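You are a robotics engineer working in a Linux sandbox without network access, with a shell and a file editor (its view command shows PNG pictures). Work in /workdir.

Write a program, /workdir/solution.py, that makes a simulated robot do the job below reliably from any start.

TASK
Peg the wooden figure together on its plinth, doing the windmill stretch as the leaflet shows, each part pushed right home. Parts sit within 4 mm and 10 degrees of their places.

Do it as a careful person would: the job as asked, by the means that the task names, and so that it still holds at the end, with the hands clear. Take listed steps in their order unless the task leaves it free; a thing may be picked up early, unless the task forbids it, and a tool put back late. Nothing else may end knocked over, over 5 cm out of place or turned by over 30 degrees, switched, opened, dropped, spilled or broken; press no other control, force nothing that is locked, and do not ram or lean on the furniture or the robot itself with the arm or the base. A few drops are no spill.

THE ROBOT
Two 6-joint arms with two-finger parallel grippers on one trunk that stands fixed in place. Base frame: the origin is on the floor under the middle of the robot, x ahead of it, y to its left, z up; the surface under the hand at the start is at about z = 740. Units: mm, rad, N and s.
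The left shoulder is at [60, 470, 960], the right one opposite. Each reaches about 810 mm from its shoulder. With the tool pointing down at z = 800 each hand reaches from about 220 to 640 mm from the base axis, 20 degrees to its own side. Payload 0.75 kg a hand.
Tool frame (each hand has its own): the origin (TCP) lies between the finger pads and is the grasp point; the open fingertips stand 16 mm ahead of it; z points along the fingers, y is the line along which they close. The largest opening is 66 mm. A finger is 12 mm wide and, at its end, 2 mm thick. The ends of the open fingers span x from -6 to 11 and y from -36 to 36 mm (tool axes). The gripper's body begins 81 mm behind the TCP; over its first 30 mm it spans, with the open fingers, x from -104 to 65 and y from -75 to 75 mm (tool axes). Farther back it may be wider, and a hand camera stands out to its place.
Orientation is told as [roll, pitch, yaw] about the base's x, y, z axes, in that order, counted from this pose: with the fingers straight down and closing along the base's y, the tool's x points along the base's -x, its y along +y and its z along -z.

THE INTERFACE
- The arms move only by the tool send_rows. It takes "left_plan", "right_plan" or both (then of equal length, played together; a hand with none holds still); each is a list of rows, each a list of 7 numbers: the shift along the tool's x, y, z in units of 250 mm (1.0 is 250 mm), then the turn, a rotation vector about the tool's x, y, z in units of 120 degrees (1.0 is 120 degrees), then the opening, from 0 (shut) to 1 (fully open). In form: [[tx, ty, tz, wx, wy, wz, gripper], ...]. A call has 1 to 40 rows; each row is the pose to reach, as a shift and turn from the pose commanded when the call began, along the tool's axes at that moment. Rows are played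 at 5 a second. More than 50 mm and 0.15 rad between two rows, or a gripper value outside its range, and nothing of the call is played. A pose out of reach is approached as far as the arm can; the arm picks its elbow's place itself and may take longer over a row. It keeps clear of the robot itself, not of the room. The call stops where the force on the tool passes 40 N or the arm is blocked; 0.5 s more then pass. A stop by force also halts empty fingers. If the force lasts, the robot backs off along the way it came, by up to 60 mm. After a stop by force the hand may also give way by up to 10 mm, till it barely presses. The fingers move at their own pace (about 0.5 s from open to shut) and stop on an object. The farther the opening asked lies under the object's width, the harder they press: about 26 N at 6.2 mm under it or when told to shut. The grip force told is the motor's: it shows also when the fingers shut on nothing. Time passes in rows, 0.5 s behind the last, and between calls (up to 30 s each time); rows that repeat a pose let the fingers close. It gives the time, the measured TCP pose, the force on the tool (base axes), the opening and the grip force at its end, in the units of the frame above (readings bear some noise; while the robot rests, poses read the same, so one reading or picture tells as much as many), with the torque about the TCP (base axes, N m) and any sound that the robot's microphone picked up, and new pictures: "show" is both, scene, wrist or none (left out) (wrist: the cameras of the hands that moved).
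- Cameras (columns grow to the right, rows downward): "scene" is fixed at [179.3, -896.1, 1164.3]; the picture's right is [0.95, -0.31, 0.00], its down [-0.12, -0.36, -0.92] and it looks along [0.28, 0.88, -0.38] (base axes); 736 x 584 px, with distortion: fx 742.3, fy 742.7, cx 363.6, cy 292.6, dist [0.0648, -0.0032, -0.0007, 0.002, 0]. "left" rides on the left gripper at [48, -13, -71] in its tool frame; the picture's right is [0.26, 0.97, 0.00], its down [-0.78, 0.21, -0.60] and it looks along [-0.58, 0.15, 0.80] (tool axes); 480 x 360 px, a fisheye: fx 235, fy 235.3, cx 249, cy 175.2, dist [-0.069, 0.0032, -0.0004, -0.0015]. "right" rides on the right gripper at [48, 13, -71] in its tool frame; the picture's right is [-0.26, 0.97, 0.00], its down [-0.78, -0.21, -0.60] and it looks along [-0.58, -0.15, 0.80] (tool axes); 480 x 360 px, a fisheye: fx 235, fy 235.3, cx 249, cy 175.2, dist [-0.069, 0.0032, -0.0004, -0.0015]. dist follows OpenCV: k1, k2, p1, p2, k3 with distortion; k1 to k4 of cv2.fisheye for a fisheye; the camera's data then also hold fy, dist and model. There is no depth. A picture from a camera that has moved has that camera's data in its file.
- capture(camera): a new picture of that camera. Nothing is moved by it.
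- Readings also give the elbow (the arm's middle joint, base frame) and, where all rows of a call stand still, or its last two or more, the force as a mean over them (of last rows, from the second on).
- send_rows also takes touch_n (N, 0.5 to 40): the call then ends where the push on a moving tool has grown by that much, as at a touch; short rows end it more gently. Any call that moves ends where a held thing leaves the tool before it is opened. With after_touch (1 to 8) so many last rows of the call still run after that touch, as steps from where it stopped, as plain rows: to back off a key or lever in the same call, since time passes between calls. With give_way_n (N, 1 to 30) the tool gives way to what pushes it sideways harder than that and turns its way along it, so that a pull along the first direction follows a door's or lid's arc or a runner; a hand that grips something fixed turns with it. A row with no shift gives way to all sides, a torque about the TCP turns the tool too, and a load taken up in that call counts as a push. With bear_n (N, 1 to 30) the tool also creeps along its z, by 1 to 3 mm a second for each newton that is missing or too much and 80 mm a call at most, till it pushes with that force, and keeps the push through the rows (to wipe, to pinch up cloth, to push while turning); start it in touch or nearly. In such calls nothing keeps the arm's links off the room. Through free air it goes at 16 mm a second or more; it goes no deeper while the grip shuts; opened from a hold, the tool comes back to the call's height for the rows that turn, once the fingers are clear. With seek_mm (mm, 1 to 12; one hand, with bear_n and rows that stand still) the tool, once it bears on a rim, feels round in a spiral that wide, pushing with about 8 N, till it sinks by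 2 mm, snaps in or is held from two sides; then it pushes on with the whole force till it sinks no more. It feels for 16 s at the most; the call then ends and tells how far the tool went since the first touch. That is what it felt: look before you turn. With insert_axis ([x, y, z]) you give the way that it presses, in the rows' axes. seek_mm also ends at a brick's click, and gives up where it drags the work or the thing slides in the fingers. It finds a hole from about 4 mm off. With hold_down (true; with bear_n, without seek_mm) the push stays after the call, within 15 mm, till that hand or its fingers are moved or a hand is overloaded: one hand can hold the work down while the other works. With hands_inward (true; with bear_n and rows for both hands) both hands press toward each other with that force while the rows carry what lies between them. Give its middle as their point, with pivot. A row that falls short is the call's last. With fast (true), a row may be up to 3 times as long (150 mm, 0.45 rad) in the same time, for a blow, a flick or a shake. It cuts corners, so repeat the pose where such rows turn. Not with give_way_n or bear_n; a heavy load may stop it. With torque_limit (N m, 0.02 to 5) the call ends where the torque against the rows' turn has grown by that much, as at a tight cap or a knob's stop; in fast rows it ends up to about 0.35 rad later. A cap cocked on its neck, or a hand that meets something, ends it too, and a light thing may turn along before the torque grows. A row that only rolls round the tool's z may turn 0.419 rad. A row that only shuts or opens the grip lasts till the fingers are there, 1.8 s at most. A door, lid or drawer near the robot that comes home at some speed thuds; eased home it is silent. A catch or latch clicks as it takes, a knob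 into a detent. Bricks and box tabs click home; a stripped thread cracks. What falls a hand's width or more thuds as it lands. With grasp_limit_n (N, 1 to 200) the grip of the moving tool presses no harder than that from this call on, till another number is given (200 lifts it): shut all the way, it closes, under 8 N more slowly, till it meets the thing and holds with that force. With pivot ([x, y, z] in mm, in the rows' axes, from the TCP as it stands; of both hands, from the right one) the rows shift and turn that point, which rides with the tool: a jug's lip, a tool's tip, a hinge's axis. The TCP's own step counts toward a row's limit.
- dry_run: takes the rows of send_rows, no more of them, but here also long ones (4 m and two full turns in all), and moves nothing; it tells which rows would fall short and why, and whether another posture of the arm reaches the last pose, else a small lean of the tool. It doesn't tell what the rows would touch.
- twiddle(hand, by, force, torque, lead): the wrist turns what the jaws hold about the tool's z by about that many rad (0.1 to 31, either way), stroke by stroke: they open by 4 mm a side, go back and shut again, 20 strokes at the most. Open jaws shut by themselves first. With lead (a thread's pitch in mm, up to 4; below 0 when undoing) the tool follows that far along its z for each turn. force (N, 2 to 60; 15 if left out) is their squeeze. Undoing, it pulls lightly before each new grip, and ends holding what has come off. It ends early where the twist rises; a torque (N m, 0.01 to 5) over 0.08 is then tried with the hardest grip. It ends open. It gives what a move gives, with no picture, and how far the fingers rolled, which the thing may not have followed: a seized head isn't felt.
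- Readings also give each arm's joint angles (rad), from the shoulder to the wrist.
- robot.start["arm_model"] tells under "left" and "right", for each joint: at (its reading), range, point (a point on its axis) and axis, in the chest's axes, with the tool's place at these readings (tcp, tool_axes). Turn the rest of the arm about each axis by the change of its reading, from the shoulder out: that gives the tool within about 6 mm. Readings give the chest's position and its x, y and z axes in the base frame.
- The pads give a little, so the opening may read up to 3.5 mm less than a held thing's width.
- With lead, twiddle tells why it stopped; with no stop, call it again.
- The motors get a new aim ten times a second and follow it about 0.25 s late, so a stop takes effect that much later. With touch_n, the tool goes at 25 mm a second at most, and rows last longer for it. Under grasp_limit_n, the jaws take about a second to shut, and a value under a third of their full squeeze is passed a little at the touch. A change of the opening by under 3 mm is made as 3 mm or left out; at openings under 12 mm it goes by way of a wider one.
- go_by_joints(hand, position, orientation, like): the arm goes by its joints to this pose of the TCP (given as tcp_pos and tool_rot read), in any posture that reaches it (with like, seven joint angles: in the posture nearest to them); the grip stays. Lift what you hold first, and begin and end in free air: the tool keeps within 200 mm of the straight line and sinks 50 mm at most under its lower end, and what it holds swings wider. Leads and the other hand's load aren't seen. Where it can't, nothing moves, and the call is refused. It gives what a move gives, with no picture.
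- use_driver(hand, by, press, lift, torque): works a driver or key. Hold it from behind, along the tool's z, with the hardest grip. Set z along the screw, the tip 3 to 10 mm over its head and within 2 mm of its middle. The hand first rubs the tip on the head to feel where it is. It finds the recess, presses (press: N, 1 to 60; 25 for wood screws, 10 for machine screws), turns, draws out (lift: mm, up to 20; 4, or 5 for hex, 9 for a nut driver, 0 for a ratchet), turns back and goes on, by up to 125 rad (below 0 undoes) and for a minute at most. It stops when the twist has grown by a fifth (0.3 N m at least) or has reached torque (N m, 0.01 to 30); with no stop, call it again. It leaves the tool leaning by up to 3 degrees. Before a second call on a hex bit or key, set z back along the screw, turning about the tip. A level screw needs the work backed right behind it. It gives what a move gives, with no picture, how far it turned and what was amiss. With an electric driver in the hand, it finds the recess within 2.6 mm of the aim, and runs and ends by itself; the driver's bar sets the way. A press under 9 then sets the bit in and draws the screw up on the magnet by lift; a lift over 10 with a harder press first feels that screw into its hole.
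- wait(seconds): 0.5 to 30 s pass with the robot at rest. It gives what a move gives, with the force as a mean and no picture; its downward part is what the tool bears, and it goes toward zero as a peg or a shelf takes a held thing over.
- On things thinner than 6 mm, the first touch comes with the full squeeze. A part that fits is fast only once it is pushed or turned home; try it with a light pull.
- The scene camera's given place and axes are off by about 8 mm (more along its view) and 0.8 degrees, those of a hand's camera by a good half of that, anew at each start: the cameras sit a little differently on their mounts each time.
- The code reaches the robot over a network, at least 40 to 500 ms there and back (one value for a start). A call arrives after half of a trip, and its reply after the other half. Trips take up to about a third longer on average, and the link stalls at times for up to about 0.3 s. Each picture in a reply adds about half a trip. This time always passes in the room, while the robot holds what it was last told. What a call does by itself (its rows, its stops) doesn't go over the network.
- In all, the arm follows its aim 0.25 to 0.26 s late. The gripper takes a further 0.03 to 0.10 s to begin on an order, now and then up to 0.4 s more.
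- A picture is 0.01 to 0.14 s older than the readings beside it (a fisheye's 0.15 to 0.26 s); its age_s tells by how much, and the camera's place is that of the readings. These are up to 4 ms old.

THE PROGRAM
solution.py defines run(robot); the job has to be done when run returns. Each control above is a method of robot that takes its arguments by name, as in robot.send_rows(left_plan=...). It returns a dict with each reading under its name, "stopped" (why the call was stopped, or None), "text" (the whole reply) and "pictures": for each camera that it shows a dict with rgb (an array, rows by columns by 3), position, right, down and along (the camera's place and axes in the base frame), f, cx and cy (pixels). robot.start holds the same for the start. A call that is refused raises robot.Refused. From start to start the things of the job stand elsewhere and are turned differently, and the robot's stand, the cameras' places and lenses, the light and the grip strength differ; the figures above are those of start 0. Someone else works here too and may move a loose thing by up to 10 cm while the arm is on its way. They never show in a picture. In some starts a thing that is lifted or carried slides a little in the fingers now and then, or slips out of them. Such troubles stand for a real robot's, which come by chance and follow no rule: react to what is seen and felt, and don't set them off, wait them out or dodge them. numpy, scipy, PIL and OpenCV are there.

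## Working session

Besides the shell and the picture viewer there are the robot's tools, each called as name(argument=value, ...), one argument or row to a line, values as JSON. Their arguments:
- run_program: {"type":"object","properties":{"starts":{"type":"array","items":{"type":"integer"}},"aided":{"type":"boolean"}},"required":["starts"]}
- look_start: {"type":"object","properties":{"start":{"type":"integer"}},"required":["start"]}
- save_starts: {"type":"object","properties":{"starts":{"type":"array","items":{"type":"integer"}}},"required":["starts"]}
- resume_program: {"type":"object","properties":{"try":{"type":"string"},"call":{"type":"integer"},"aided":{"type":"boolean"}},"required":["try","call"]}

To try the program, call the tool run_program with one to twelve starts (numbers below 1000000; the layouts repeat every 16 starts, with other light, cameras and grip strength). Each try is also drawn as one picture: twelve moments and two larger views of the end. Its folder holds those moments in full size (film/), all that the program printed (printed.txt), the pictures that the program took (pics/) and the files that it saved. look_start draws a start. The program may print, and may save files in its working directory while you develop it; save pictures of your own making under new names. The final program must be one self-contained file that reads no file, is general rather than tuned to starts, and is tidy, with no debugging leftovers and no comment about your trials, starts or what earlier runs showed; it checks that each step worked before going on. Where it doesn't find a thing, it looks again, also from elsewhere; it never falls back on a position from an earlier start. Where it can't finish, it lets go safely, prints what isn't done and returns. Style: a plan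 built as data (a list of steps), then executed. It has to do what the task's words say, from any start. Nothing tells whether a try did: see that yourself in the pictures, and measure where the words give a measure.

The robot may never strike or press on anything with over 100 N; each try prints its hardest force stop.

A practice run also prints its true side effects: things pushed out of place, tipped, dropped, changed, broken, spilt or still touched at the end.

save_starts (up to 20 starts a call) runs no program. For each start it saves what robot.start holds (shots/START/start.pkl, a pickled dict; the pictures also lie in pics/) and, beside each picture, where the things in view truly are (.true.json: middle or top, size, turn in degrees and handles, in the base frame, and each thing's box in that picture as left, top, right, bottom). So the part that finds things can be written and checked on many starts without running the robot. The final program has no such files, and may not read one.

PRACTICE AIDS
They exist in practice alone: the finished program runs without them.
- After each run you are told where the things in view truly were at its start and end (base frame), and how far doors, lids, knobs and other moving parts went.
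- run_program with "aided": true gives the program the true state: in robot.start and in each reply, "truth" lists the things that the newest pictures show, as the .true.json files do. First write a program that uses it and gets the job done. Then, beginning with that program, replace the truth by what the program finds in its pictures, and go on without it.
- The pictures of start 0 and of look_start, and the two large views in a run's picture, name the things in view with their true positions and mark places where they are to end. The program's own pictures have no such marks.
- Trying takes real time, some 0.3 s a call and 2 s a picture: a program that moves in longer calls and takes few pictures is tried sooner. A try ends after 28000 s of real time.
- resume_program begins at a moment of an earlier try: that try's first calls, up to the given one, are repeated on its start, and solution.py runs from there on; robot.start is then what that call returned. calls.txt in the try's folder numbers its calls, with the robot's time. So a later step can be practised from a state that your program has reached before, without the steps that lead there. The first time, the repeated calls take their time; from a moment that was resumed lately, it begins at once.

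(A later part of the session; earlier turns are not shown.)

```bash
cd /workdir && sed -n 1254,1519p dev/built.py
```

```text
# ---------------------------------------------------------------- ways to hold the parts

UP = np.array([0, 0, 1.0])
DOWN = np.diag([-1.0, 1, -1])
PAD, SHALLOW, TIP = np.array([[2, 0, 5], [3, 0, 10], [3.6, 0, 12]])
BACK, RISE, SWEEP = 50, 32, 45


class Hold:
    """Where the tool stands in a part's frame, how wide the part is there, and how ill it suits pegging."""

    def __init__(self, at, width, tilt, cost, heading=0, flip=False, pad=PAD, spare=18):
        R = rot_z(np.radians(heading)) @ rot_y(-np.radians(tilt)) @ DOWN @ rot_z(np.pi * flip)
        self.tool, self.width, self.cost = frame(at - R @ pad, R), width, cost
        self.opening = min(FULL_OPENING, width + spare)
        self.risk = 2 * flip + 4 * np.isinf(cost) + (18 - spare) / 2


def holds_at(at, width, tilts, best, extra=0, heading=0, pad=PAD):
    return [Hold(at, width, tilt, extra + abs(tilt - best) / 12 + 3 * flip, heading, flip, pad)
            for tilt in tilts for flip in (False, True)]


def holds_by_peg(height, headings=(0,), tilts=(10, 30, 45, 60)):
    """Holds with the fingertips on the peg that a part has on top: good for carrying only."""
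    return [Hold((0, 0, height + 8.2), 8, tilt, np.inf, heading, pad=TIP) for tilt in tilts for heading in headings]


def holds_of_trunk(tilts, height):
    """The trunk widens toward its weight, so the fingertips' leading corners go as far along it as they open."""
    return [Hold((33, 0, height), 64.7, tilt, abs(tilt - 30) / 12 + 3 * flip, 0, flip,
                 np.array([8.8 if flip == (tilt < 90) else -1.6, 0, 16])) for tilt in tilts for flip in (False, True)]


HOLDS = {
    'shoe': holds_at((-2, 0, 16.5), 29, range(-45, 46, 15), 35) + holds_by_peg(24, range(0, 360, 20)),
    'shin': holds_at((0, 0, 46), 31, range(0, 121, 15), 45) + holds_by_peg(66),
    'thigh': holds_at((0, 0, 48), 40, range(0, 121, 15), 45) + holds_by_peg(70),
    'hip block': holds_at((0, 0, 19), 46, range(0, 51, 10), 30, heading=90) + holds_by_peg(34, range(0, 180, 20)),
    'pegged arm': (holds_at((0, 0, 66), 22, range(45, 106, 15), 60)
                   + holds_at((0, 0, 114), 26, range(15, 76, 15), 60, 3)
                   + holds_at((0, 0, 66), 22, range(45, 106, 15), 60, 2, pad=SHALLOW)),
    'trunk': holds_of_trunk(range(15, 56, 10), 50),
    'wristband arm': (holds_at((0, 0, 62), 22, range(45, 106, 15), 60)
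                      + holds_at((0, 0, 62), 22, range(45, 106, 15), 60, 2, pad=SHALLOW)),
    'head': holds_at((0, 0, 26), 42, range(0, 106, 15), 30),
}


def holds_across(kind, heights):
    """Shallow holds across a round part that lies."""
    loft = SHAPES[kind].lofts[0]
    widths = 2 * np.interp(heights, loft.levels, loft.outlines[:, 0, 0])
    kinds = [(range(45, 151, 15), 0, SHALLOW, 18), (range(45, 151, 8), 0, TIP, 12), (range(49, 151, 8), 5, TIP, 12)]
    return [Hold((0, 0, z), width, tilt, np.inf, heading, False, pad, spare)
            for z, width in zip(heights, widths) for tilts, heading, pad, spare in kinds for tilt in tilts]


def holds_on_faces(at, width, pointing):
    """Holds with the fingertips on the underside and the top of a part that lies on its side."""
    holds = [Hold((0, 0, 0), width, tilt, np.inf, 0, flip, TIP)
             for tilt in range(-45, 46, 15) for flip in (False, True)]
    for hold in holds:
        hold.tool = frame(at, rot_z(np.radians(pointing - 90)) @ rot_x(np.pi / 2)) @ hold.tool
    return holds


# Further holds, which only serve to pick up a part that has fallen.
AROUND = range(0, 360, 15)
RIGHTING_HOLDS = {
    'shoe': (holds_at((-2, 0, 10), 30, range(60, 301, 20), 0, pad=SHALLOW)
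             + holds_by_peg(24, AROUND, (75, 90, 105, 120))
             + holds_on_faces((0, 9.5, 12), 24, -90) + holds_on_faces((0, -9.5, 12), 24, 90)),
    'shin': holds_across('shin', (8, 30, 46, 60)),
    'thigh': holds_across('thigh', (10, 28, 46, 62)),
    'hip block': (holds_at((0, 0, 12), 45, range(60, 181, 15), 0, heading=90, pad=SHALLOW)
                  + holds_at((0, 0, 12), 45, range(105, 166, 15), 0, heading=-90, pad=SHALLOW)
                  + holds_by_peg(34, AROUND[:12], (75, 90, 105))
                  + [hold for y in (-16, 16) for side in (-1, 1)
                     for hold in holds_on_faces((10 * side, y, 17), 34, 90 + 90 * side)]),
    'pegged arm': holds_across('pegged arm', (8, 36, 66, 92, 120)),
    'trunk': holds_by_peg(106, AROUND, (30, 50, 70, 90)) + holds_of_trunk(range(70, 171, 10), 76),
    'wristband arm': holds_across('wristband arm', (14, 38, 62, 90, 109)),
    'head': holds_across('head', (22,)),
}
RESTS = {kind: frame([0, 0, 7.45], rot_y(np.radians(28.85))) if kind == 'trunk' else np.eye(4) for kind in HOLDS}
SPINS = {kind: frame(R=rot_z(np.arange(count) * 2 * np.pi / count))
         for kind in HOLDS for count in [36 if kind in ROUND else 2 if kind == 'hip block' else 1]}


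def reach_costs(arm, kind, tools, way, daring=0):
    """The postures for coming, holding and lifting at each of these tool frames, and how awkward they are."""
    shifts = [np.zeros(3), -tools[..., :3, 2] * BACK, way * RISE]
    q = arm.joints_for(np.stack([shifted(tools, shift) for shift in shifts], -3))
    margin, toil = joint_margin(q).min(-1), overload(q[..., 2, :], kind)
    twist = 0.5 * np.abs(q[..., 0, 3]) + 0.2 * np.abs(q[..., 0, 5])
    costs = 20 * np.maximum(0, 0.3 - margin) + twist + 10 * toil * (1 + toil / 2)
    return q, np.where((margin > -0.08 * daring) & (np.ptp(q, axis=-2).max(-1) < 0.8), costs, np.inf)


def stance(world, things, arm, kind, tools, opening, way, daring=0):
    """The cost and the index of the best of these tool frames for taking or leaving a part among the things.

    With daring, up to 1, it may do with less room and go nearer to the ends of the arm's reach.
    """
    q, costs = reach_costs(arm, kind, tools, way, daring)
    best, least = (np.inf, None), 2 - 5 * daring
    for i in np.argsort(costs):
        if costs[i] >= best[0]:
            break
        points, radii = arm.balls(np.concatenate([q[i], (q[i, :1] + q[i, 1:]) / 2]), opening)
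        palm, fingers = radii > 0, points[:, radii == 0]
        room = room_for(world, things, points[:, palm], radii[palm]).min() - 3
        if room > least and room_for(world, things, fingers, 0).min() > least:
            room = min(room, room_for(world, things, fingers + 7 * UP, 0).min() + 3)
            best = min(best, (costs[i] + 10 * (max(0, 15 - room) / 12) ** 2, i), key=lambda found: found[0])
    return best


def free_rests(world, things, kind, rest):
    """Poses in which such a part can rest like this on the board among the things, and how hemmed in it is there."""
    rest = shifted(rest, -carry(rest, SHAPES[kind].centre) * (1, 1, 0))
    turns = np.radians(np.arange(0, 360 / len(SPINS[kind]) if rest[2, 2] > 0.99 else 360, 20))
    spots = np.stack(np.meshgrid(np.arange(-125, 180, 20), np.arange(-280, 281, 20), 0), -1).reshape(-1, 1, 3)
    places = (frame(spots, rot_z(turns)) @ rest).reshape(-1, 4, 4)
    foot = thinned(SKINS[kind][carry(rest, SKINS[kind])[:, 2] < 9], 8)
    low = carry(places, foot)[..., :2]
    inside = (BOARD_HALF - np.abs(low - BOARD_MIDDLE)).min((1, 2)) > 5
    off_stubs = SHAPES[kind].distance(carry(inverse(places), np.c_[STUBS, np.full(len(STUBS), 5)])).min(1) > 10
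    poses = world.board.pose @ places[inside & off_stubs]
    skin, others = thinned(SKINS[kind], 14), [thing for thing in things if thing is not world.board]
    room = np.concatenate([np.minimum(room_from(things, carry(shifted(some, 12 * UP), skin), 0),
                                      room_from(others, carry(some, foot), 0)) for some in np.array_split(poses, 40)])
    return poses[room > 8], np.maximum(0, 16 - room[room > 8]) / 3


def falling_risk(world, things, points, radius):
    """How likely a part of this size that tips over at each of these points is to hit something or leave the board."""
    edge = (BOARD_HALF - np.abs(carry(inverse(world.board.pose), points)[:, :2] - BOARD_MIDDLE)).min(1)
    others = np.concatenate([carry(thing.pose, thinned(SKINS[thing.kind], 20))
                             for thing in things if thing is not world.board])
    return np.maximum(0, 40 + radius - np.minimum(edge, cdist(points[:, :2], others[:, :2]).min(1))) / 5


class Leg:
    """One carry: this arm takes the part by this hold to its seat if final, and else to the rest or any free spot."""

    def __init__(self, part, arm, hold, spin, rest=None, final=False):
        self.part, self.arm, self.hold, self.spin, self.rest, self.final = part, arm, hold, spin, rest, final


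def plan_hold(world, part, things, holds, rate, daring=0):
    """The best way to take the part where it is, by one of these holds as rate() prices them, if there is one."""
    best, spins = (np.inf, None), SPINS[part.kind]
    for hold in sorted(holds, key=rate):
        for arm in world.arms.values():
            extra = rate(hold) + 6 * world.failed_grips.count((arm, hold))
            if extra < best[0]:
                tools, way = part.pose @ spins @ hold.tool, UP * (part.carrier is world.board)
                cost, i = stance(world, things, arm, part.kind, tools, hold.opening, way, daring)
                if cost + extra < best[0]:
                    best = cost + extra, Leg(part, arm, hold, spins[i])
    return best[1]


def plan_righting(world, part, things, daring=0):
    """A way to take a fallen part so that the hand can turn it as nearly upright as may be, if there is one."""
    def rate(hold):
        return 8 * max(0.9, slant(-(RESTS[part.kind] @ hold.tool)[:3, 2])) + hold.risk / 2

    if slant(part.pose[:3, 2]) < 0.65:
        return None
    return plan_hold(world, part, things, HOLDS[part.kind] + RIGHTING_HOLDS[part.kind], rate, daring)


class Shove:
    """A sweep of this arm's shut fingers from a tool frame, given in the part's frame, along a shift."""

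    def __init__(self, part, arm, tool, shift):
        self.part, self.arm, self.tool, self.shift = part, arm, tool, shift


def plan_shove(world, part, things):
    """A way to shove a part that cannot be taken toward the robot and away from the things, if there is one."""
    rng, skin, count = world.rng, carry(part.pose, SKINS[part.kind]), 300
    ways = rot_z(rng.uniform(0, 2 * np.pi, count))[:, :, 0]
    rooms = room_from(things, skin + ways[:, None, None] * np.linspace(0, SWEEP, 5)[:, None, None] + 5 * UP, 0)
    after = carry(inverse(world.board.pose), part.middle + SWEEP * ways)[:, :2]
    others = np.concatenate([carry(thing.pose, SKINS[thing.kind]) for thing in things if thing is not world.board])
    gains = (np.minimum(cdist(part.middle + SWEEP * ways, others).min(1), 90) - SWEEP * ways[:, 0]
             - 3 * np.maximum(0, np.abs(after - BOARD_MIDDLE) - BOARD_HALF + 40).sum(1) + rng.normal(0, 8, count))
    for i in sorted(np.flatnonzero(rooms.min(1) > min(rooms[0, 0], 2) - 1), key=lambda i: -gains[i]):
        for arm in list(world.arms.values()) * 6:
            x, y, _ = part.middle - arm.shoulder
            heading, tilt, roll = rng.normal(np.arctan2(y, x), 0.5), rng.uniform(0, 1.1), rng.normal(0, 0.7)
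            R = rot_z(heading) @ rot_y(-tilt) @ DOWN @ rot_z(roll)
            spot = (part.middle + skin[rng.integers(len(skin))]) / 2
            tools = frame(spot - R @ (4, 0, 16) - ways[i] * np.arange(0, 70, 3)[:, None], R)
            fingers = carry(tools, hand_balls(0)[len(PALM):, :3])
            tool = tools[np.argmax(room_from([part], fingers, 0) > 5)]
            shifts = np.r_[np.outer((-BACK, -20), R[:, 2]), np.outer((0, 0.5, 1), ways[i] * SWEEP)]
            q = arm.joints_for(shifted(tool, shifts))
            if joint_margin(q).min() > 0.02 and np.ptp(q, axis=0).max() < 0.8:
                points, radii = arm.balls(q, 0)
                if min(room_for(world, things, points, radii).min(), room_from([part], points[:3], radii).min()) > 3:
                    return Shove(part, arm, inverse(part.pose) @ tool, ways[i] * SWEEP)
    return None


def plan_carry(world, part, seat, now, later=None, avoid=()):
    """The cost and the legs of the best way to bring the part to its seat.

    It is taken from among the things of now. With later, it is first put by, away from the points to avoid,
    to be fetched from among those things.
    """
    grips = [(arm, hold) for arm in world.arms.values() for hold in HOLDS[part.kind]]
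    around = now if later is None else now + [thing for thing in later if thing not in now]
    rests, hemmed = free_rests(world, around, part.kind, RESTS[part.kind])
    poses = np.concatenate([[part.pose, seat], rests])
    ways = np.array([UP, seat[:3, 2]] + [UP] * len(rests))
    spins = SPINS[part.kind]
    costs = np.array([reach_costs(arm, part.kind, poses[:, None] @ spins @ hold.tool, ways[:, None])[1].min(1)
                      for arm, hold in grips])
    extras = np.zeros_like(costs) + [[hold.risk / 2] for _, hold in grips]
    extras[:, 0] += [6 * world.failed_grips.count(grip) for grip in grips]
    extras[:, 1] += [hold.cost for _, hold in grips]
    extras[:, 2:] += 5 + hemmed + np.maximum(0, 150 - cdist(rests[:, :3, 3], np.reshape(avoid, (-1, 3)))).sum(1) / 3
    chosen = {}
    for _ in range(1500):
        total, path = cheapest(costs + extras, later is not None)
        if np.isinf(total):
            break
        unchecked = [edge for edge in path[:1] + path[::-1] if edge not in chosen]
        if not unchecked:
            return total, [Leg(part, *grips[grip], spins[chosen[grip, start]], poses[end], end == 1)
                           for (grip, start), (_, end) in zip(path[::2], path[1::2])]
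        for grip, at in unchecked:
            arm, hold = grips[grip]
            things = now if at == 0 else around if at > 1 else later or now
            tools = poses[at] @ spins @ hold.tool
            costs[grip, at], chosen[grip, at] = stance(world, things, arm, part.kind, tools, hold.opening, ways[at])
            if np.isinf(costs[grip, at]):
                break
    return np.inf, []


def cheapest(costs, by_a_rest):
    """The best path of (grip, pose) pairs from pose 0 to pose 1, through up to two of the other poses."""
    taken, history, best = costs[:, 0], [], (np.inf, [])
    for legs in range(1, 4 if costs.shape[1] > 2 else 2):
        if legs > 1:
            left = taken[:, None] + costs[:, 2:]
            again = left.min(0) + costs[:, 2:]
            history.append((left, again))
            taken = again.min(1)
        grip = np.argmin(taken + costs[:, 1])
        total, path = taken[grip] + costs[grip, 1], [(grip, 1)]
        for left, again in reversed(history):
            rest = np.argmin(again[grip])
            path = [(np.argmin(left[:, rest]), rest + 2), (grip, rest + 2)] + path
            grip = path[0][0]
        if total < best[0] and (legs > 1 or not by_a_rest):
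            best = total, [(grip, 0)] + path
    return best
```

```bash
cd /workdir && awk -v a=705 -v b=735 '{n=substr($1,2)+0} n>=a&&n<=b' runs/053_start1068/notes.txt | cut -c1-200; echo; awk -v a=410 -v b=480 '{n=substr($1,2)+0} n>=a&&n<=b' runs/053_start2041/notes.txt | cut -c1-200
```

```text
[706]    plinth [-0.2  0.6  0.3 -0.   0.  -0. ] true [460 -75 763] yaw0 tilt0 foot749
[708]    look 102/106 18/20 wristband arm mid[ 413.1  -70.6 1071. ] rel[-0.4 -0.6 -0.1 -0.1  0.2 -0. ] true [ 416  -74 1071] yaw104 tilt0 foot1007 
[709]    look    
[709] == take head right tilt 15  at (1, 0, 22) t=1185 -> seat
[711]    look 52/63 head mid[316.2 -61.9 779.8] tilt0.1 true [319 -65 780] yaw76 tilt0 foot749 
[713]    look 58/71 head mid[316.1 -62.  779.8] tilt0.2 true [319 -65 780] yaw76 tilt0 foot749 
[715]    look 64/79 head mid[316.1 -62.  779.9] tilt0.2 true [319 -65 780] yaw76 tilt0 foot749 
[717]    look 71/81 head mid[316.  -62.1 779.9] tilt0.1 true [319 -65 780] yaw76 tilt0 foot749 
[720]    look 60/69 head mid[315.7 -61.4 780.3] grip[ 0.5 -0.2 -0.8  0.6 -0.6  0.5] true [319 -64 780] yaw77 tilt0 foot749 
[720]    holds 41.1 grip [32.1, 31.6]
[721]    inch [ 1.2 -1.4 -1.2 -1.   0.4 -0.3] dq [ -2.1   1.3 -14.8 -12.1  31.4  14. ] ov0.0
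[722]    inch [ 0.8 -0.1  0.1 -1.9  1.2  0.2] dq [  0.4  -0.9 -26.1   0.1  49.2  -4. ] ov0.0
[723]    inch [-1.1  1.9 -1.2 -2.3  2.2  0.1] dq [  1.4  -0.1 -17.9  11.9  32.4  -3. ] ov0.0
[724]    inch [ 1.  -0.4 -0.7 -0.3 -0.1  0.1] dq [ -0.8 -64.7  43.4 -18.7 -29.5  10. ] ov0.0
[725]    look 57/67 head mid[316.4 -61.8 811.7] grip[ 0.2  0.  -0.8  0.3 -1.1  0.6] true [320 -64 811] yaw77 tilt0 foot780 
[725]  - bring
[726]    STOP stopped in row 7 (right hand): the held thing left the tool; the commanded pose is now the measured one
[726]    TEXT ['heard: thud, thud']
[726] TROUBLE the right arm stopped: stopped in row 7 (right hand): the held thing left the tool; the commanded pose is now the measured one
[730]    look    BAD head:1/35
[730] INSPECT
[732]    look    BAD head:4/61
[734]    look    BAD head:9/65

[412]    look 17/76 7/30 hip block mid[ 437.9 -296.2  786.6] rel[-2.9  1.4 16.  -1.4 -4.9 -3.7] grip[  0.3   2.2  -4.7 -11.5  21.3   1.2] true [ 432 -294  783] yaw-3 tilt23 foot747 
[412]    REFIT 0.29
[415]    look 5/76 5/32 hip block mid[ 436.2 -297.3  785.1] rel[-1.4  2.6 14.5 -0.8 -5.3 -3. ] grip[  0.4   2.2  -4.7 -11.4  21.5   1.3] true [ 430 -295  781] yaw-6 tilt23 foot747 
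[415]    REFIT 0.33
[415]    look 24/71 15/31 hip block mid[ 428.3 -297.4  785.2] rel[-3.4  0.2 16.7 24.4  1.  -5. ] grip[-3.2  3.4 -5.7 -8.7 -4.8  5.7] true [ 430 -295  781] yaw-6 tilt23 foot747 
[418]    look 13/71 18/31 hip block mid[ 433.  -290.6  789.3] rel[ -2.   -2.2  19.3   8.9 -10.   -2.2] grip[-3.4  3.4 -5.  -8.4 -5.   5.6] true [ 435 -288  786] yaw-5 tilt19 foot747 
[418]    REFIT 0.50
[418]    look 58/80 9/31 hip block mid[ 440.5 -291.9  791.1] rel[ -0.6  -3.7  21.1 -13.8  -3.   -2.1] grip[ -3.    4.5  -7.5 -23.   13.9   3.1] true [ 435 -288  786] yaw-5 tilt19 foot747 
[421]    look 16/79 4/30 hip block mid[ 436.8 -292.3  790.1] rel[-0.2 -3.7 19.6 -5.3 -1.9 -2.2] grip[ -3.1   4.4  -7.6 -22.5  13.9   3.2] true [ 433 -287  785] yaw-1 tilt26 foot746 
[421]    REFIT 0.41
[421]    look 42/75 11/38 hip block mid[ 438.8 -289.2  789.6] rel[-1.2 -6.  19.2 -8.  -4.1  1. ] grip[ -4.7   6.3  -7.5 -22.4  16.5  -0.9] true [ 433 -287  785] yaw-1 tilt26 foot746 
[422]    inch [ 7.3  2.3  7.6 -1.1  3.7  0.2] dq [  -6.   -12.    75.9 -156.8  -86.6  206. ] ov0.0
[423]    inch [6.3 2.2 7.5 0.4 1.5 0.2] dq [  4.3 -10.3  35.5 -89.1 -33.5 110. ] ov0.0
[424]    STOP stopped in row 6 (right hand): the force on the tool passed its limit at 43 N (the readings are from after the stop); the commanded pose is now the measured one
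[424] TROUBLE the right arm stopped: stopped in row 6 (right hand): the force on the tool passed its limit at 43 N (the readings are from after the stop); the commanded pose is now the measured one
[425] PUT AWAY
[425]  - bring
[428]    look 41/79 15/43 hip block mid[ 368.7 -276.7  806.2] rel[-1.1  5.6 35.6  0.4  0.2 -2.6] grip[ -2.2   2.5  -8.3 -22.3  16.9   1.9] true [ 373 -270  799] yaw249 tilt31 foot758 
[431]    look 8/79 14/46 hip block mid[ 375.  -271.4  790.2] rel[ 5.1  0.9 19.5  0.6 -1.1 -0.6] grip[ -2.4   2.7  -8.3 -21.9  17.1   2.3] true [ 379 -266  784] yaw245 tilt32 foot747 
[431]    REFIT 0.45
[431]    look 55/82 6/46 hip block mid[ 371.4 -271.   789.1] rel[ 3.4  1.7 18.6  4.3  6.  -2.9] grip[ -3.1   2.   -6.4 -26.3  12.1   7.2] true [ 379 -266  784] yaw245 tilt32 foot747 
[434]    look 2/83 6/42 hip block mid[ 374.4 -272.   785.8] rel[ 4.2  1.  15.1  1.3 -0.4 -0.5] grip[ -3.1   2.1  -6.4 -26.   12.    7.4] true [ 382 -267  781] yaw239 tilt37 foot748 
[434]    REFIT 0.32
[435]    inch [ 0.5  4.6  6.6 -0.1  0.5  0.3] dq [ -2.5 -10.7  16.1   2.8 -21.7 -19. ] ov0.0
[436]    inch [ 0.2  3.3  6.7  0.9 -0.4  0.4] dq [ -3.2 -19.1  27.5   1.9 -31.3  -2. ] ov0.0
[437]    inch [-0.1  1.8  6.8  1.4 -1.3  0.3] dq [ -1.1 -15.3  23.4  -2.5 -25.1   7. ] ov0.0
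[438]    STOP stopped in row 4 (right hand): the force on the tool passed its limit at 42 N (the readings are from after the stop); the commanded pose is now the measured one
[438] TROUBLE the right arm stopped: stopped in row 4 (right hand): the force on the tool passed its limit at 42 N (the readings are from after the stop); the commanded pose is now the measured one
[439] PUT AWAY
[439]  - bring
[442]    look 20/83 7/46 hip block mid[ 392.2 -277.7  801.6] rel[-0.3  1.7 30.9 -0.6  2.  -1.4] grip[ -1.8   4.1  -4.2 -28.1  12.2   9.3] true [ 400 -271  801] yaw258 tilt37 foot767 
[442]    REFIT 0.35
[442]    look 20/72 28/48 hip block mid[ 400.1 -271.9  807.6] rel[ -2.5  -4.3  38.   16.3  -5.3 -28.2] grip[ -8.8   5.2 -10.4 -10.4   2.8  34.4] true [ 400 -271  801] yaw258 tilt37 foot767 
[445]    look 21/70 20/46 hip block mid[ 397.4 -276.5  786.7] rel[-0.9 -2.8 16.1  1.8 -0.4 -0.2] grip[ -9.    5.   -9.8 -10.7   2.8  33.8] true [ 397 -274  780] yaw-75 tilt22 foot748 
[445]    REFIT 0.51
[445]    look 38/50 21/40 hip block mid[ 396.1 -279.3  776.7] rel[-10.5   2.    7.7  20.1  -7.9   5. ] grip[-9.5 -2.5  1.9  6.4 -7.9 28.6] true [ 397 -274  780] yaw-75 tilt22 foot748 
[448]    look 50/56 28/51 hip block mid[ 392.4 -274.7  784.6] rel[ 1.1  2.2 14.   3.4 -1.1 -0.4] grip[-9.6 -2.1  1.4  6.  -8.6 28.5] true [ 393 -271  788] yaw-79 tilt7 foot759 
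[449]    inch [ 0.4  0.3  0.  -0.9 -0.1  0.1] dq [-29.9  -1.5  31.5  47.7 -64.8 -70. ] ov0.0
[451]    look 50/57 21/45 hip block mid[ 395.  -277.1  778.3] rel[-0.8 -0.5  7.7  1.   0.2  0.2] grip[-9.7 -2.   1.3  5.8 -8.9 28.4] true [ 395 -274  782] yaw-79 tilt6 foot753 
[452]    inch [-0.5  0.3  0.2  0.5 -1.2 -0.3] dq [ -6.5  -0.1  27.7  21.2 -54.2 -12. ] ov0.0
[453]    inch [-0.1  0.4  1.3  1.  -1.8 -0.4] dq [ -1.8  -0.   10.2   4.1 -22.9  -4. ] ov0.0
[454]    inch [-0.1  0.3  3.   1.7 -2.4  0. ] dq [ -3.2  -5.4  12.6   9.2 -22.1 -17. ] ov0.0
[454]    LOWER (2, -1, -3) -> 0.1 [2.2 1.9] F [2.7 2.1 9.7] hip block mid[ 395.8 -275.6  770.7] rel[ 1.5 -2.5  0.1 -1.3  2.6  0.1] grip[-9.7 -2.   1.3  5.8 -8.9 28.4]
[454]  - let go
[456]    plinth [-0.1  0.5  0.2 -0.   0.   0. ] true [460 -75 763] yaw0 tilt0 foot749
[457]    look 47/60 hip block mid[ 393.7 -274.1  770.6] rel[ 1.3  2.9  0.   0.  -0.   3.8] true [ 395 -272  771] yaw-77 tilt0 foot749 
[459]    look    
[459] == take hip block right tilt 30 flip at (0, 2, 16) t=695 -> seat
[461]    look 79/83 hip block mid[ 393.2 -274.1  770.8] tilt0.2 true [ 395 -272  771] yaw-77 tilt0 foot749 
[463]    look 102/111 hip block mid[ 393.2 -274.   770.9] tilt0.3 true [ 395 -272  771] yaw-77 tilt0 foot749 
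[465]    look 81/105 hip block mid[ 393.2 -274.   771.1] tilt0.4 true [ 395 -272  771] yaw-77 tilt0 foot749 
[466]    inch [-0.1  0.  -0.5 -0.3  0.2 -0.3] dq [-1.9 -0.2  8.4  6.1 -6.4  7. ] ov0.0
[467]    look 74/100 hip block mid[ 393.2 -274.   771.1] tilt0.5 true [ 395 -272  771] yaw-77 tilt0 foot749 
[470]    look 79/92 hip block mid[ 393.  -273.5  771.6] grip[ 0.3  0.6 -0.9 -0.4 -0.2 -0.6] true [ 394 -272  772] yaw-77 tilt0 foot749 
[470]    holds 46.9 grip [33.0, 32.9]
[471]    inch [ 0.9  0.4 -0.1 -0.1  0.3  0.1] dq [ -0.3  -0.1 -10.1  -0.1  15.2   0. ] ov0.0
[472]    inch [ 0.1 -0.8 -1.5 -0.3  1.   0.2] dq [-1.8  0.3 -5.7  0.  18.8 -2. ] ov0.0
[473]    inch [-0.3 -0.2  0.1 -0.9  2.  -0.1] dq [  0.8  -0.5 -18.    1.5  37.5  11. ] ov0.0
[474]    inch [ 0.3  0.4 -0.   0.1  0.3  0.3] dq [  1.7 -60.5  26.7  -1.7   0.3  -6. ] ov0.0
[475]    look 87/92 hip block mid[ 393.4 -273.1  804.2] grip[ 0.3  0.7 -1.3 -0.4 -0.4 -0.7] true [ 395 -271  804] yaw-77 tilt0 foot781 
[475]  - bring
[476]    STOP stopped in row 4 (right hand): the held thing left the tool; the commanded pose is now the measured one
[476] TROUBLE the right arm stopped: stopped in row 4 (right hand): the held thing left the tool; the commanded pose is now the measured one
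[480]    look    BAD hip bl:0/36
[480] INSPECT
```

```bash
cd /workdir && sed -n 1862,2303p dev/built.py
```

```text
# ---------------------------------------------------------------- taking and setting down


def watch(world, part, *cameras):
    """Looks at the part, and seeks it close by if it is not where it was believed to be; tells whether it was seen."""
    views = world.look(*cameras)
    share, count = world.seen(part)
    if share > 0.4 or count <= 10:
        return True
    pose, found = refit(world, views, part, [part.pose])
    if found < max(0.33, share + 0.1):
        return share > 0.25
    world.belief.retract()
    part.put(part.carrier, pose, doubt(2, 0.04))
    world.absorb(views)
    return True


def expect(world, part, *cameras):
    if not watch(world, part, *cameras):
        if part.carrier is world.board:
            world.things.remove(part)
        raise Trouble(f'the {part.kind} is not where it should be')


def steer(world, arm, part, goal, within, tries):
    """Goes to the tool frame that goal() gives, looking and correcting till it is this near."""
    for attempt in range(tries):
        middle, (shift, angle) = part.middle, stride(arm.pose, goal())
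        if shift + 30 * angle < within:
            break
        if attempt:
            world.inch(arm, goal(), 0.035)
        else:
            world.glide(arm, goal(), 8)
        expect(world, part, arm.hand)
        if np.linalg.norm(part.middle - middle) > 6:
            raise Trouble(f'the {part.kind} gave way to the hand')


def stand_off(world, arm, tool):
    """The nearest posture with ample room, or else the roomiest, with the tool drawn straight back from this frame."""
    postures = arm.joints_for(shifted(tool, -np.arange(0, 50, 10)[:, None] * tool[:3, 2]))
    postures = postures[joint_margin(postures) >= min(0, joint_margin(postures[0]))]
    return postures[np.argmax(np.minimum(room_of(world, arm, postures), ROOMY))]


def approach(world, arm, part, place, opening):
    """Brings the tool, opened this wide, to this frame on the part."""
    def tool(back):
        return part.pose @ place @ frame([0, 0, -back])

    park(world, world.other(arm))
    arm.opening_asked = opening
    planned = tool(BACK)
    travel(world, arm, stand_off(world, arm, planned))
    part.loosen(doubt([1.5, 1.5, 0.3], [0.01, 0.01, 0.04]))
    expect(world, part, arm.hand)
    shift, angle = stride(planned, tool(BACK))
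    if shift + 50 * angle > 15:
        raise Trouble(f'the {part.kind} lies otherwise than it seemed')
    for back, within, tries in ((BACK, 7, 2), (22, 3.5, 3), (0, 1.8, 4)):
        steer(world, arm, part, lambda: tool(back), within, tries)


def shove(world, plan):
    """Shoves a part along; where it ends up has to be found anew."""
    arm = plan.arm
    approach(world, arm, plan.part, plan.tool, 0)
    world.things.remove(plan.part)
    world.inch(arm, shifted(arm.pose, plan.shift))
    world.glide(arm, shifted(arm.pose @ frame([0, 0, -BACK]), -plan.shift / 4))
    park(world, arm)


def grasp(world, leg):
    arm, hold, part = leg.arm, leg.hold, leg.part
    approach(world, arm, part, leg.spin @ hold.tool, hold.opening)
    world.set_fingers(arm, 0)
    world.set_fingers(arm, 0)
    if not (-1.6 if hold.width > 60 else -5) < arm.opening - hold.width < 4:
        raise Trouble(f'the fingers missed the {part.kind}')
    arm.held, arm.taken_from = part, part.carrier
    part.put(arm, part.pose, doubt(2, 0.04))
    expect(world, part, arm.hand)


def hoist(world, arm, goal):
    """Raises the tool to the goal, without the shoulder if that is overloaded."""
    world.inch(arm, goal, np.inf if overload(arm.q, kind_held(arm)) else 0)


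def lift(world, arm, way=UP):
    """Draws the held part straight off what it stands on."""
    start = arm.pose
    for far in (3, 7, 12):
        world.inch(arm, shifted(start, far * way))
    arm.taken_from = None
    hoist(world, arm, shifted(start, RISE * way))


def take(world, leg):
    """Grasps the part and lifts it till it hangs free, also if it swings in the fingers."""
    arm, part = leg.arm, leg.part
    grasp(world, leg)
    lift(world, arm)
    for _ in range(7):
        part.loosen(doubt(1.5, 0.04))
        watch(world, part, arm.hand)
        if carry(part.pose, SKINS[part.kind])[:, 2].min() > world.board.pose[2, 3] + 10:
            break
        hoist(world, arm, shifted(arm.pose, 20 * UP))


def holding(part, pose):
    """The tool frame that puts the held part in this pose."""
    return pose @ inverse(part.place)


def mouth_from(part, pose):
    """Where the part's mouth is, counted from where it would be in this pose."""
    return carry(part.pose - pose, mouth_of(part.kind))


def bring_over(world, arm, goal, way):
    """Carries the held part over the pose that goal() gives, spun about its hole as suits the arm; gives the spin."""
    part, spins = arm.held, SPINS[arm.held.kind]
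    tools = holding(part, goal() @ spins)
    _, best = stance(world, standing(world), arm, part.kind, tools, arm.opening + 12, way, daring=1)
    if best is None:
        raise Trouble(f'the {part.kind} lies badly in the hand')
    travel(world, arm, arm.joints_for(holding(part, shifted(goal(), way * (RISE + 6)) @ spins[best])))
    part.loosen(doubt(2, 0.05))
    watch(world, part, arm.hand, 'scene')
    return spins[best]


def hover(world, arm, pose, within):
    """Inches the held part to the pose till the readings put it there."""
    for _ in range(4):
        miss = mouth_from(arm.held, pose)
        if np.linalg.norm(miss * (1, 1, 0.4)) < within and stride(arm.held.pose, pose)[1] < 0.04:
            break
        world.inch(arm, holding(arm.held, pose))


def line_up(world, arm, goal, height, within):
    """Brings the held part to this height over the pose that goal() gives; tells whether it was seen there.

    The shoulder is set first, well above, to the angle that it should have where the part touches down.
    """
    part = arm.held

    def tool(above):
        return holding(part, shifted(goal(), (height + above) * UP))

    for attempt in range(6):
        askew = stride(arm.pose_at(arm.joints_near(tool(-3), arm.q[1])), tool(-3))[1] > 0.012 * (1 + attempt ** 2 / 4)
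        if askew:
            world.move(arm, [arm.joints_near(tool(8), world.line(arm, tool(-3))[-1, 1])], 6)
        else:
            hover(world, arm, shifted(goal(), (height + 1.5) * UP), 2 * within)
        before = mouth_from(part, goal())
        part.loosen(doubt(0.4, 0.008))
        seen = watch(world, part, arm.hand, 'scene')
        if not askew and np.linalg.norm(mouth_from(part, goal()) - before) < 2 * within:
            break
    hover(world, arm, shifted(goal(), height * UP), within)
    return seen


def lower(world, arm, pose, heights):
    """Inches the held part down to these heights over the pose, till something stops it; gives the height reached."""
    for height in heights:
        lead = world.inch(arm, holding(arm.held, shifted(pose, height * UP)))
        reached = mouth_from(arm.held, pose)[2]
        if reached > height + 2.3:
            arm.slack = lead
            break
    return reached


def let_go(world, arm, carrier, pose, deviations):
    """Opens the hand and draws it off; the part is left about at this pose."""
    part, wide = arm.held, arm.opening > 60
    world.set_fingers(arm, arm.opening + 16)
    part.put(carrier, pose, deviations)
    arm.held = arm.taken_from = None
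    if wide:
        # The fingers barely clear the trunk: they slide down and along it, to where it is narrower, before they rise.
        start = arm.pose
        for shift in ((-5, 0, -8), (-16, 0, -6), (-18, 0, 10)):
            world.inch(arm, shifted(start, pose[:3, :3] @ shift))
        hoist(world, arm, shifted(arm.pose, (BACK - 10) * UP))
    else:
        world.glide(arm, arm.pose @ frame([0, 0, -BACK]))
    return part


def set_down(world, arm, pose):
    place = inverse(world.board.pose) @ pose
    place = place @ bring_over(world, arm, lambda: world.board.pose @ place, UP)
    line_up(world, arm, lambda: world.board.pose @ place, 6, 1.5)
    lower(world, arm, world.board.pose @ place, (2, -1, -3))
    place[:2, 3] = (inverse(world.board.pose) @ arm.held.pose)[:2, 3]
    part = let_go(world, arm, world.board, world.board.pose @ place, STANDING if place[2, 2] > 0.99 else doubt(2, 0.04))
    expect(world, part, arm.hand)


def spare_rest(world, arm, daring):
    """A free spot for the held part: as it should stand, or as nearly so as the hand can, to tip over by itself."""
    part, things, best = arm.held, standing(world), (np.inf, None)
    pointing = holding(part, RESTS[part.kind])[:3, 2]
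    for angle in (0, np.pi / 2) if part.kind in ROUND else np.arange(0, slant(-pointing) + 0.15, 0.15):
        rest = frame(R=turn(angle * unit(np.cross(UP, pointing)))) @ RESTS[part.kind]
        height = 12 * max(0, daring - 1) - carry(rest, part.shape.points)[:, 2].min()
        rests, extras = free_rests(world, things, part.kind, shifted(rest, height * UP))
        if angle or daring > 1:
            extras += 60 * angle + falling_risk(world, things, carry(rests, part.shape.centre), part.shape.radius)
        tools = holding(part, rests[:, None] @ SPINS[part.kind])
        costs = reach_costs(arm, part.kind, tools, UP)[1].min(1, initial=np.inf) + extras
        for i in np.argsort(costs)[:150]:
            if costs[i] >= best[0]:
                break
            cost = stance(world, things, arm, part.kind, tools[i], arm.opening + 16, UP, min(daring, 1))[0] + extras[i]
            best = min(best, (cost, rests[i]), key=lambda found: found[0])
    return best[1]


def put_away(world, arm):
    """Sets the held part down on a free spot; if need be with little room, or from just above the board."""
    for daring in (0, 0.7, 1.5, 2.5):
        rest = spare_rest(world, arm, daring)
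        if rest is not None:
            return set_down(world, arm, rest)
    raise Trouble(f'there is no place for the {arm.held.kind}')


def clear_hand(world, arm):
    """Empties the hand and takes it aside."""
    part = arm.held
    if part is not None:
        world.set_fingers(arm, 0)
        if arm.opening < EMPTY:
            world.things.remove(part)
            arm.held = arm.taken_from = None
        elif arm.taken_from is not None:
            let_go(world, arm, arm.taken_from, part.pose, doubt(2, 0.04))
        else:
            if room_from(standing(world), carry(part.pose, SKINS[part.kind]), 0) < 8:
                on_neck = part.kind == 'head' and part.middle[2] > world.board.pose[2, 3] + 150
                lift(world, arm, part.pose[:3, 2] if on_neck else UP)
            put_away(world, arm)
    if arm.opening_asked == 0:
        world.set_fingers(arm, arm.opening + 24)
    if room_of(world, arm, arm.q[None])[0] < 15:
        back_off(world, arm)
    park(world, arm)


def let_down(world, arm):
    """The last resort: lowers what the hand holds till it touches something, and leaves it there."""
    depth = carry(arm.held.pose, SKINS[arm.held.kind])[:, 2].min() - world.board.pose[2, 3] + 20
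    world.send(arm, arm.rows(arm.q, world.line(arm, shifted(arm.pose, -min(depth, 380) * UP))), touch_n=8)
    let_go(world, arm, world.board, arm.held.pose, doubt(5, 0.1))


def back_off(world, arm):
    """Draws the empty hand out of a tight place, straight back if that is clear."""
    ways = unit([-arm.pose[:3, 2], UP - arm.pose[:3, 2], UP])
    postures = arm.joints_for(shifted(arm.pose, ways[:, None] * np.linspace(8, BACK, 4)[:, None]))
    rooms = [room_of(world, arm, q).mean() if joint_margin(q).min() > -0.1 else -np.inf for q in postures]
    best = np.argmax(np.array(rooms) + (4, 2, 0))
    if np.isfinite(rooms[best]):
        world.move(arm, postures[best], 8)
        world.look(arm.hand, 'scene')


# ---------------------------------------------------------------- pegging


def nearest_spin(kind, pose, seat):
    """The seat, turned about its peg as such a part in this pose is, as far as it may be turned."""
    seats = seat @ SPINS[kind]
    return seats[np.argmax((seats[:, :3, :3] * pose[:3, :3]).sum((1, 2)))]


def off_seat(kind, pose, seat):
    """How far the holes of such a part stand proud of their pegs' feet, how far aside, and how far it leans."""
    place = inverse(nearest_spin(kind, pose, seat)) @ pose
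    shifts = carry(place, HOLES[kind]) - HOLES[kind]
    return shifts[:, 2].max(), np.linalg.norm(shifts[:, :2], axis=1).max(), np.linalg.norm(place[:2, 2])


def is_home(kind, pose, seat):
    proud, aside, lean = off_seat(kind, pose, seat)
    return abs(proud) < 3 and aside < 3.5 and lean < 0.11


def next_aim(misses):
    """Where a peg most likely stands, counted from where it is seen, after the hole has missed it at these points."""
    spots = np.mgrid[-3:3.1:0.25, -3:3.1:0.25].reshape(2, -1).T

    def catches(points):
        return 0.85 * np.exp(-(cdist(np.reshape(points, (-1, 2)), spots) / 1.1) ** 4)

    odds = np.exp(-np.square(spots).sum(1) / 2.5) * np.prod(1 - catches(misses), 0)
    return np.r_[spots[np.argmax(catches(spots) @ odds)], 0]


def push_home(world, arm, seat, aim=0):
    """Lowers the held part along its peg, presses it down and eases off; tells whether it is home."""
    part = arm.held
    lower(world, arm, shifted(seat(), aim), (3, 0, -1.5))
    eased = arm.q + arm.slack
    world.follow(arm, eased + np.array([0, 2, 4, 4, 4, 0, 0])[:, None] * arm.strain(-UP))
    part.loosen(doubt(1.5, 0.04))
    world.plinth.loosen(doubt([0.3, 0.3, 0], [0, 0, 0.002]))
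    expect(world, part, arm.hand, 'scene')
    proud, aside, _ = off_seat(part.kind, part.pose, seat())
    return proud < 4 and aside < 5


def draw_up(world, arm, seat):
    """Draws the held part up till it is clear of its peg."""
    part = arm.held
    start, proud = part.pose, min(PEG_LENGTH, mouth_from(part, seat())[2])
    for far in np.arange(PEG_LENGTH + 4 - proud, 0, -5)[::-1]:
        world.inch(arm, holding(part, shifted(start, far * UP)))
    arm.taken_from = None


def fit_upright(world, arm, seat):
    """Feels for the upright peg with light touches, and pushes the held part home on it."""
    part, misses = arm.held, []
    for _ in range(12):
        aim = next_aim(misses)
        if not line_up(world, arm, lambda: shifted(seat(), aim), PEG_LENGTH + 2.5, 0.5):
            raise Trouble(f'the {part.kind} is not to be seen in the hand')
        entered = lower(world, arm, shifted(seat(), aim), [PEG_LENGTH - 5]) < PEG_LENGTH - 2.3
        misses.append(mouth_from(part, seat())[:2])
        if entered and push_home(world, arm, seat, aim):
            return
        draw_up(world, arm, seat)
    raise Trouble(f'the {part.kind} does not go on')


def watch_neck(world, arm):
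    """Looks at the held head and at the figure, which sways at the least push; gives the frame of its neck."""
    arm.held.loosen(doubt(0.25, 0.005))
    arm.held.loosen_about(PAD, (0.01, 0.04, 0.01))
    for part in world.figure():
        if part.kind != 'shoe':
            part.loosen(doubt([2, 1, 0.3], 0.006 if part.kind in ('trunk', 'wristband arm') else 0.02))
    expect(world, arm.held, arm.hand, 'scene')
    return next(part.pose @ NECK for part in world.figure() if part.kind == 'trunk')


def face_neck(world, arm, seat):
    """Brings the hole of the held head exactly before the neck."""
    head = arm.held
    world.glide(arm, holding(head, seat() @ frame([0, 0, NECK_LENGTH + 8])), 6)
    for _ in range(7):
        neck = watch_neck(world, arm)
        proud, aside, _ = off_seat('head', head.pose, neck)
        if aside < 0.7 and proud < NECK_LENGTH + 5.5:
            break
        world.inch(arm, holding(head, frame(carry(neck, [0, 0, NECK_LENGTH + 3]), seat()[:3, :3])), 0.06, 40)


def slide_along(world, arm, seat, end):
    """Slides the held head along the neck till it is this far from home; tells whether it got there.

    Where it binds, the figure gives way; the head is then eased round about till the figure springs back.
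    """
    head, neck, binds = arm.held, watch_neck(world, arm), 0
    proud = off_seat('head', head.pose, neck)[0]
    way, line = np.sign(end - proud), (inverse(seat()) @ neck)[:2, 3] * (proud > NECK_LENGTH)
    for _ in range(22):
        easing = rot_z(2.4 * binds - 2.4)[:2, :2] @ (inverse(seat()[:3, :3]) @ UP)[:2] * min(binds, 1 + binds / 12)
        depth = way * min(way * off_seat('head', head.pose, seat())[0] + 4, way * proud + 7, way * end + 2)
        world.inch(arm, holding(head, seat() @ frame([*(line + easing), depth])), 0.06, 40)
        neck = watch_neck(world, arm)
        before, proud = proud, off_seat('head', head.pose, neck)[0]
        if way * (end - proud) < 0.6 or (way * (end - proud) < 1.6 and binds > 1):
            return True
        binds = binds + 1 if way * (proud - before) < 1 else 0
    return False


def draw_off_neck(world, arm, seat):
    slide_along(world, arm, seat, NECK_LENGTH + 3)
    arm.taken_from = None


def fit_head(world, arm, seat):
    for _ in range(3):
        face_neck(world, arm, seat)
        if slide_along(world, arm, seat, 0):
            return
        draw_off_neck(world, arm, seat)
    raise Trouble('the head does not go on')


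def leave_home(world, arm, seat):
    """Lets the part go on its seat and looks at it."""
    part = let_go(world, arm, world.plinth, seat(), doubt(2, 0.03))
    expect(world, part, arm.hand, 'scene')
    if is_home(part.kind, part.pose, seat()):
        part.put(world.plinth, seat(), doubt(0.3, 0.004) * (1 + 3 * (part.kind == 'head')))


def peg_on(world, arm, place):
    """Pegs the held part at this place on the plinth."""
    def seat():
        return world.plinth.pose @ place

    place = place @ bring_over(world, arm, seat, seat()[:3, 2])
    if follow_plinth(world):
        place = place @ bring_over(world, arm, seat, seat()[:3, 2])
    (fit_head if arm.held.kind == 'head' else fit_upright)(world, arm, seat)
    leave_home(world, arm, seat)


def reseat(world, leg, place, bare):
    """Takes hold of a built part that leans or stands proud, and brings it home with all that it is pegged to."""
    def seat():
        return world.plinth.pose @ place

    arm, part = leg.arm, leg.part
    grasp(world, leg)
    place = inverse(world.plinth.pose) @ nearest_spin(part.kind, part.pose, seat())
    if part.kind == 'head':
        home, draw_off = slide_along(world, arm, seat, 0), draw_off_neck
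    else:
        world.glide(arm, holding(part, shifted(seat(), max(0, mouth_from(part, seat())[2]) * UP)), 3)
        home, draw_off = push_home(world, arm, seat), draw_up
    if home or not bare:
        leave_home(world, arm, seat)
    else:
        draw_off(world, arm, seat)
        peg_on(world, arm, place)
```

```bash
cd /workdir && cat tools/rowsq.py | head -30; python3 tools/rowsq.py 053_start1068 726; cat tools/drops.py | head -40
```

```text
"""rowsq.py RUN CALL [n]: joint aims of a call (assuming commanded = measured at its start)."""
import sys; sys.path[:0]=['/workdir/dev']
from harness import *
np.set_printoptions(precision=3)
L=pickle.load(open(f'/workdir/runs/{sys.argv[1]}/log.pkl','rb')); n=int(sys.argv[2]); N=int(sys.argv[3]) if len(sys.argv)>3 else 8
name,k,r=L[n]; hand=[h for h in ('left','right') if h+'_plan' in k][0]
prev=[x[2] for x in L[:n] if hand+'_joint angles' in x[2]][-1]
Q=lambda r:np.delete(r[hand+'_joint angles'],2)*JOINT_SIGNS[hand]
q0=Q(prev); T0=linkage(q0)[0]; print('from',q0,'ov',overload(q0,'trunk').round(2),np.array(prev[hand+'_tcp_pos']),prev[hand+'_wrist_force'])
for row in k[hand+'_plan'][:N]:
    T=T0@frame(np.array(row[:3])*250,turn(np.array(row[3:6])*np.radians(120))); q=linkage_angles(T); print('    ',q-q0,'ov',overload(q,'trunk').round(2),(T[:3,3]-T0[:3,3]).round())
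print('end ',Q(r)-q0,np.array(r[hand+'_tcp_pos'])-prev[hand+'_tcp_pos'],r[hand+'_wrist_force'],r['stopped'] and r['stopped'][:20],len(k[hand+'_plan']))
from [ 0.958  0.517  1.724  0.131  0.675 -0.271] ov 0.0 [322.7 -67.2 811.5] [1.5, 3.0, -2.0]
     [ 0.028 -0.017  0.018 -0.087  0.033  0.013] ov 0.0 [-9. -8.  1.]
     [ 0.055 -0.035  0.037 -0.174  0.06   0.027] ov 0.0 [-15. -16.   3.]
     [ 0.083 -0.052  0.055 -0.261  0.087  0.04 ] ov 0.0 [-20. -23.   6.]
     [ 0.111 -0.069  0.074 -0.348  0.113  0.054] ov 0.0 [-24. -30.  10.]
     [ 0.139 -0.087  0.092 -0.435  0.14   0.068] ov 0.0 [-26. -37.  15.]
     [ 0.166 -0.104  0.11  -0.523  0.167  0.082] ov 0.0 [-28. -42.  21.]
     [ 0.194 -0.121  0.129 -0.61   0.193  0.096] ov 0.0 [-28. -47.  28.]
     [ 0.222 -0.139  0.147 -0.698  0.22   0.11 ] ov 0.0 [-28. -51.  37.]
end  [ 0.169 -0.109  0.114 -0.539  0.168  0.098] [-26.1 -42.9  23. ] [-0.3, -1.0, -0.7] stopped in row 7 (ri 24
import sys; sys.path[:0]=['/workdir/dev']
from harness import *
import glob,re
for d in sorted(glob.glob('/workdir/runs/0[3-9]*')):
    if not os.path.exists(d+'/log.pkl') or not os.path.exists(d+'/notes.txt') or d.split('/')[-1][:3]<sys.argv[1]: continue
    N=open(d+'/notes.txt').read().split('\n'); L=None; cur=None; takes=0
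    for i,l in enumerate(N):
        m=re.match(r'\[(\d+)\] == take (.*?) (left|right) tilt (\S+) (flip)? ?at (\(.*?\))',l)
        if m: cur=m; takes+=1
        if '   holds' in l: nh=int(l[1:l.index(']')]); hl=l.split()[2:]
        if 'TROUBLE' in l and 'left the' in l:
            n=int(l[1:l.index(']')]); L=L or pickle.load(open(d+'/log.pkl','rb')); h=cur[3]
            if not L[n][2]: continue
            a=[x[2] for x in L[:nh+1] if h+'_tcp_pos' in x[2]][-1]; b=L[n][2]
            print(d[-11:],n,'take#',takes,cur[2],cur[4],cur[5] or '',cur[6],' '.join(hl),'dt %.1f'%(b['time']-a['time']),'calls',n-nh,'moved',(np.array(b[h+'_tcp_pos'])-a[h+'_tcp_pos']).round(),(b['stopped'] or '')[11:17])
```

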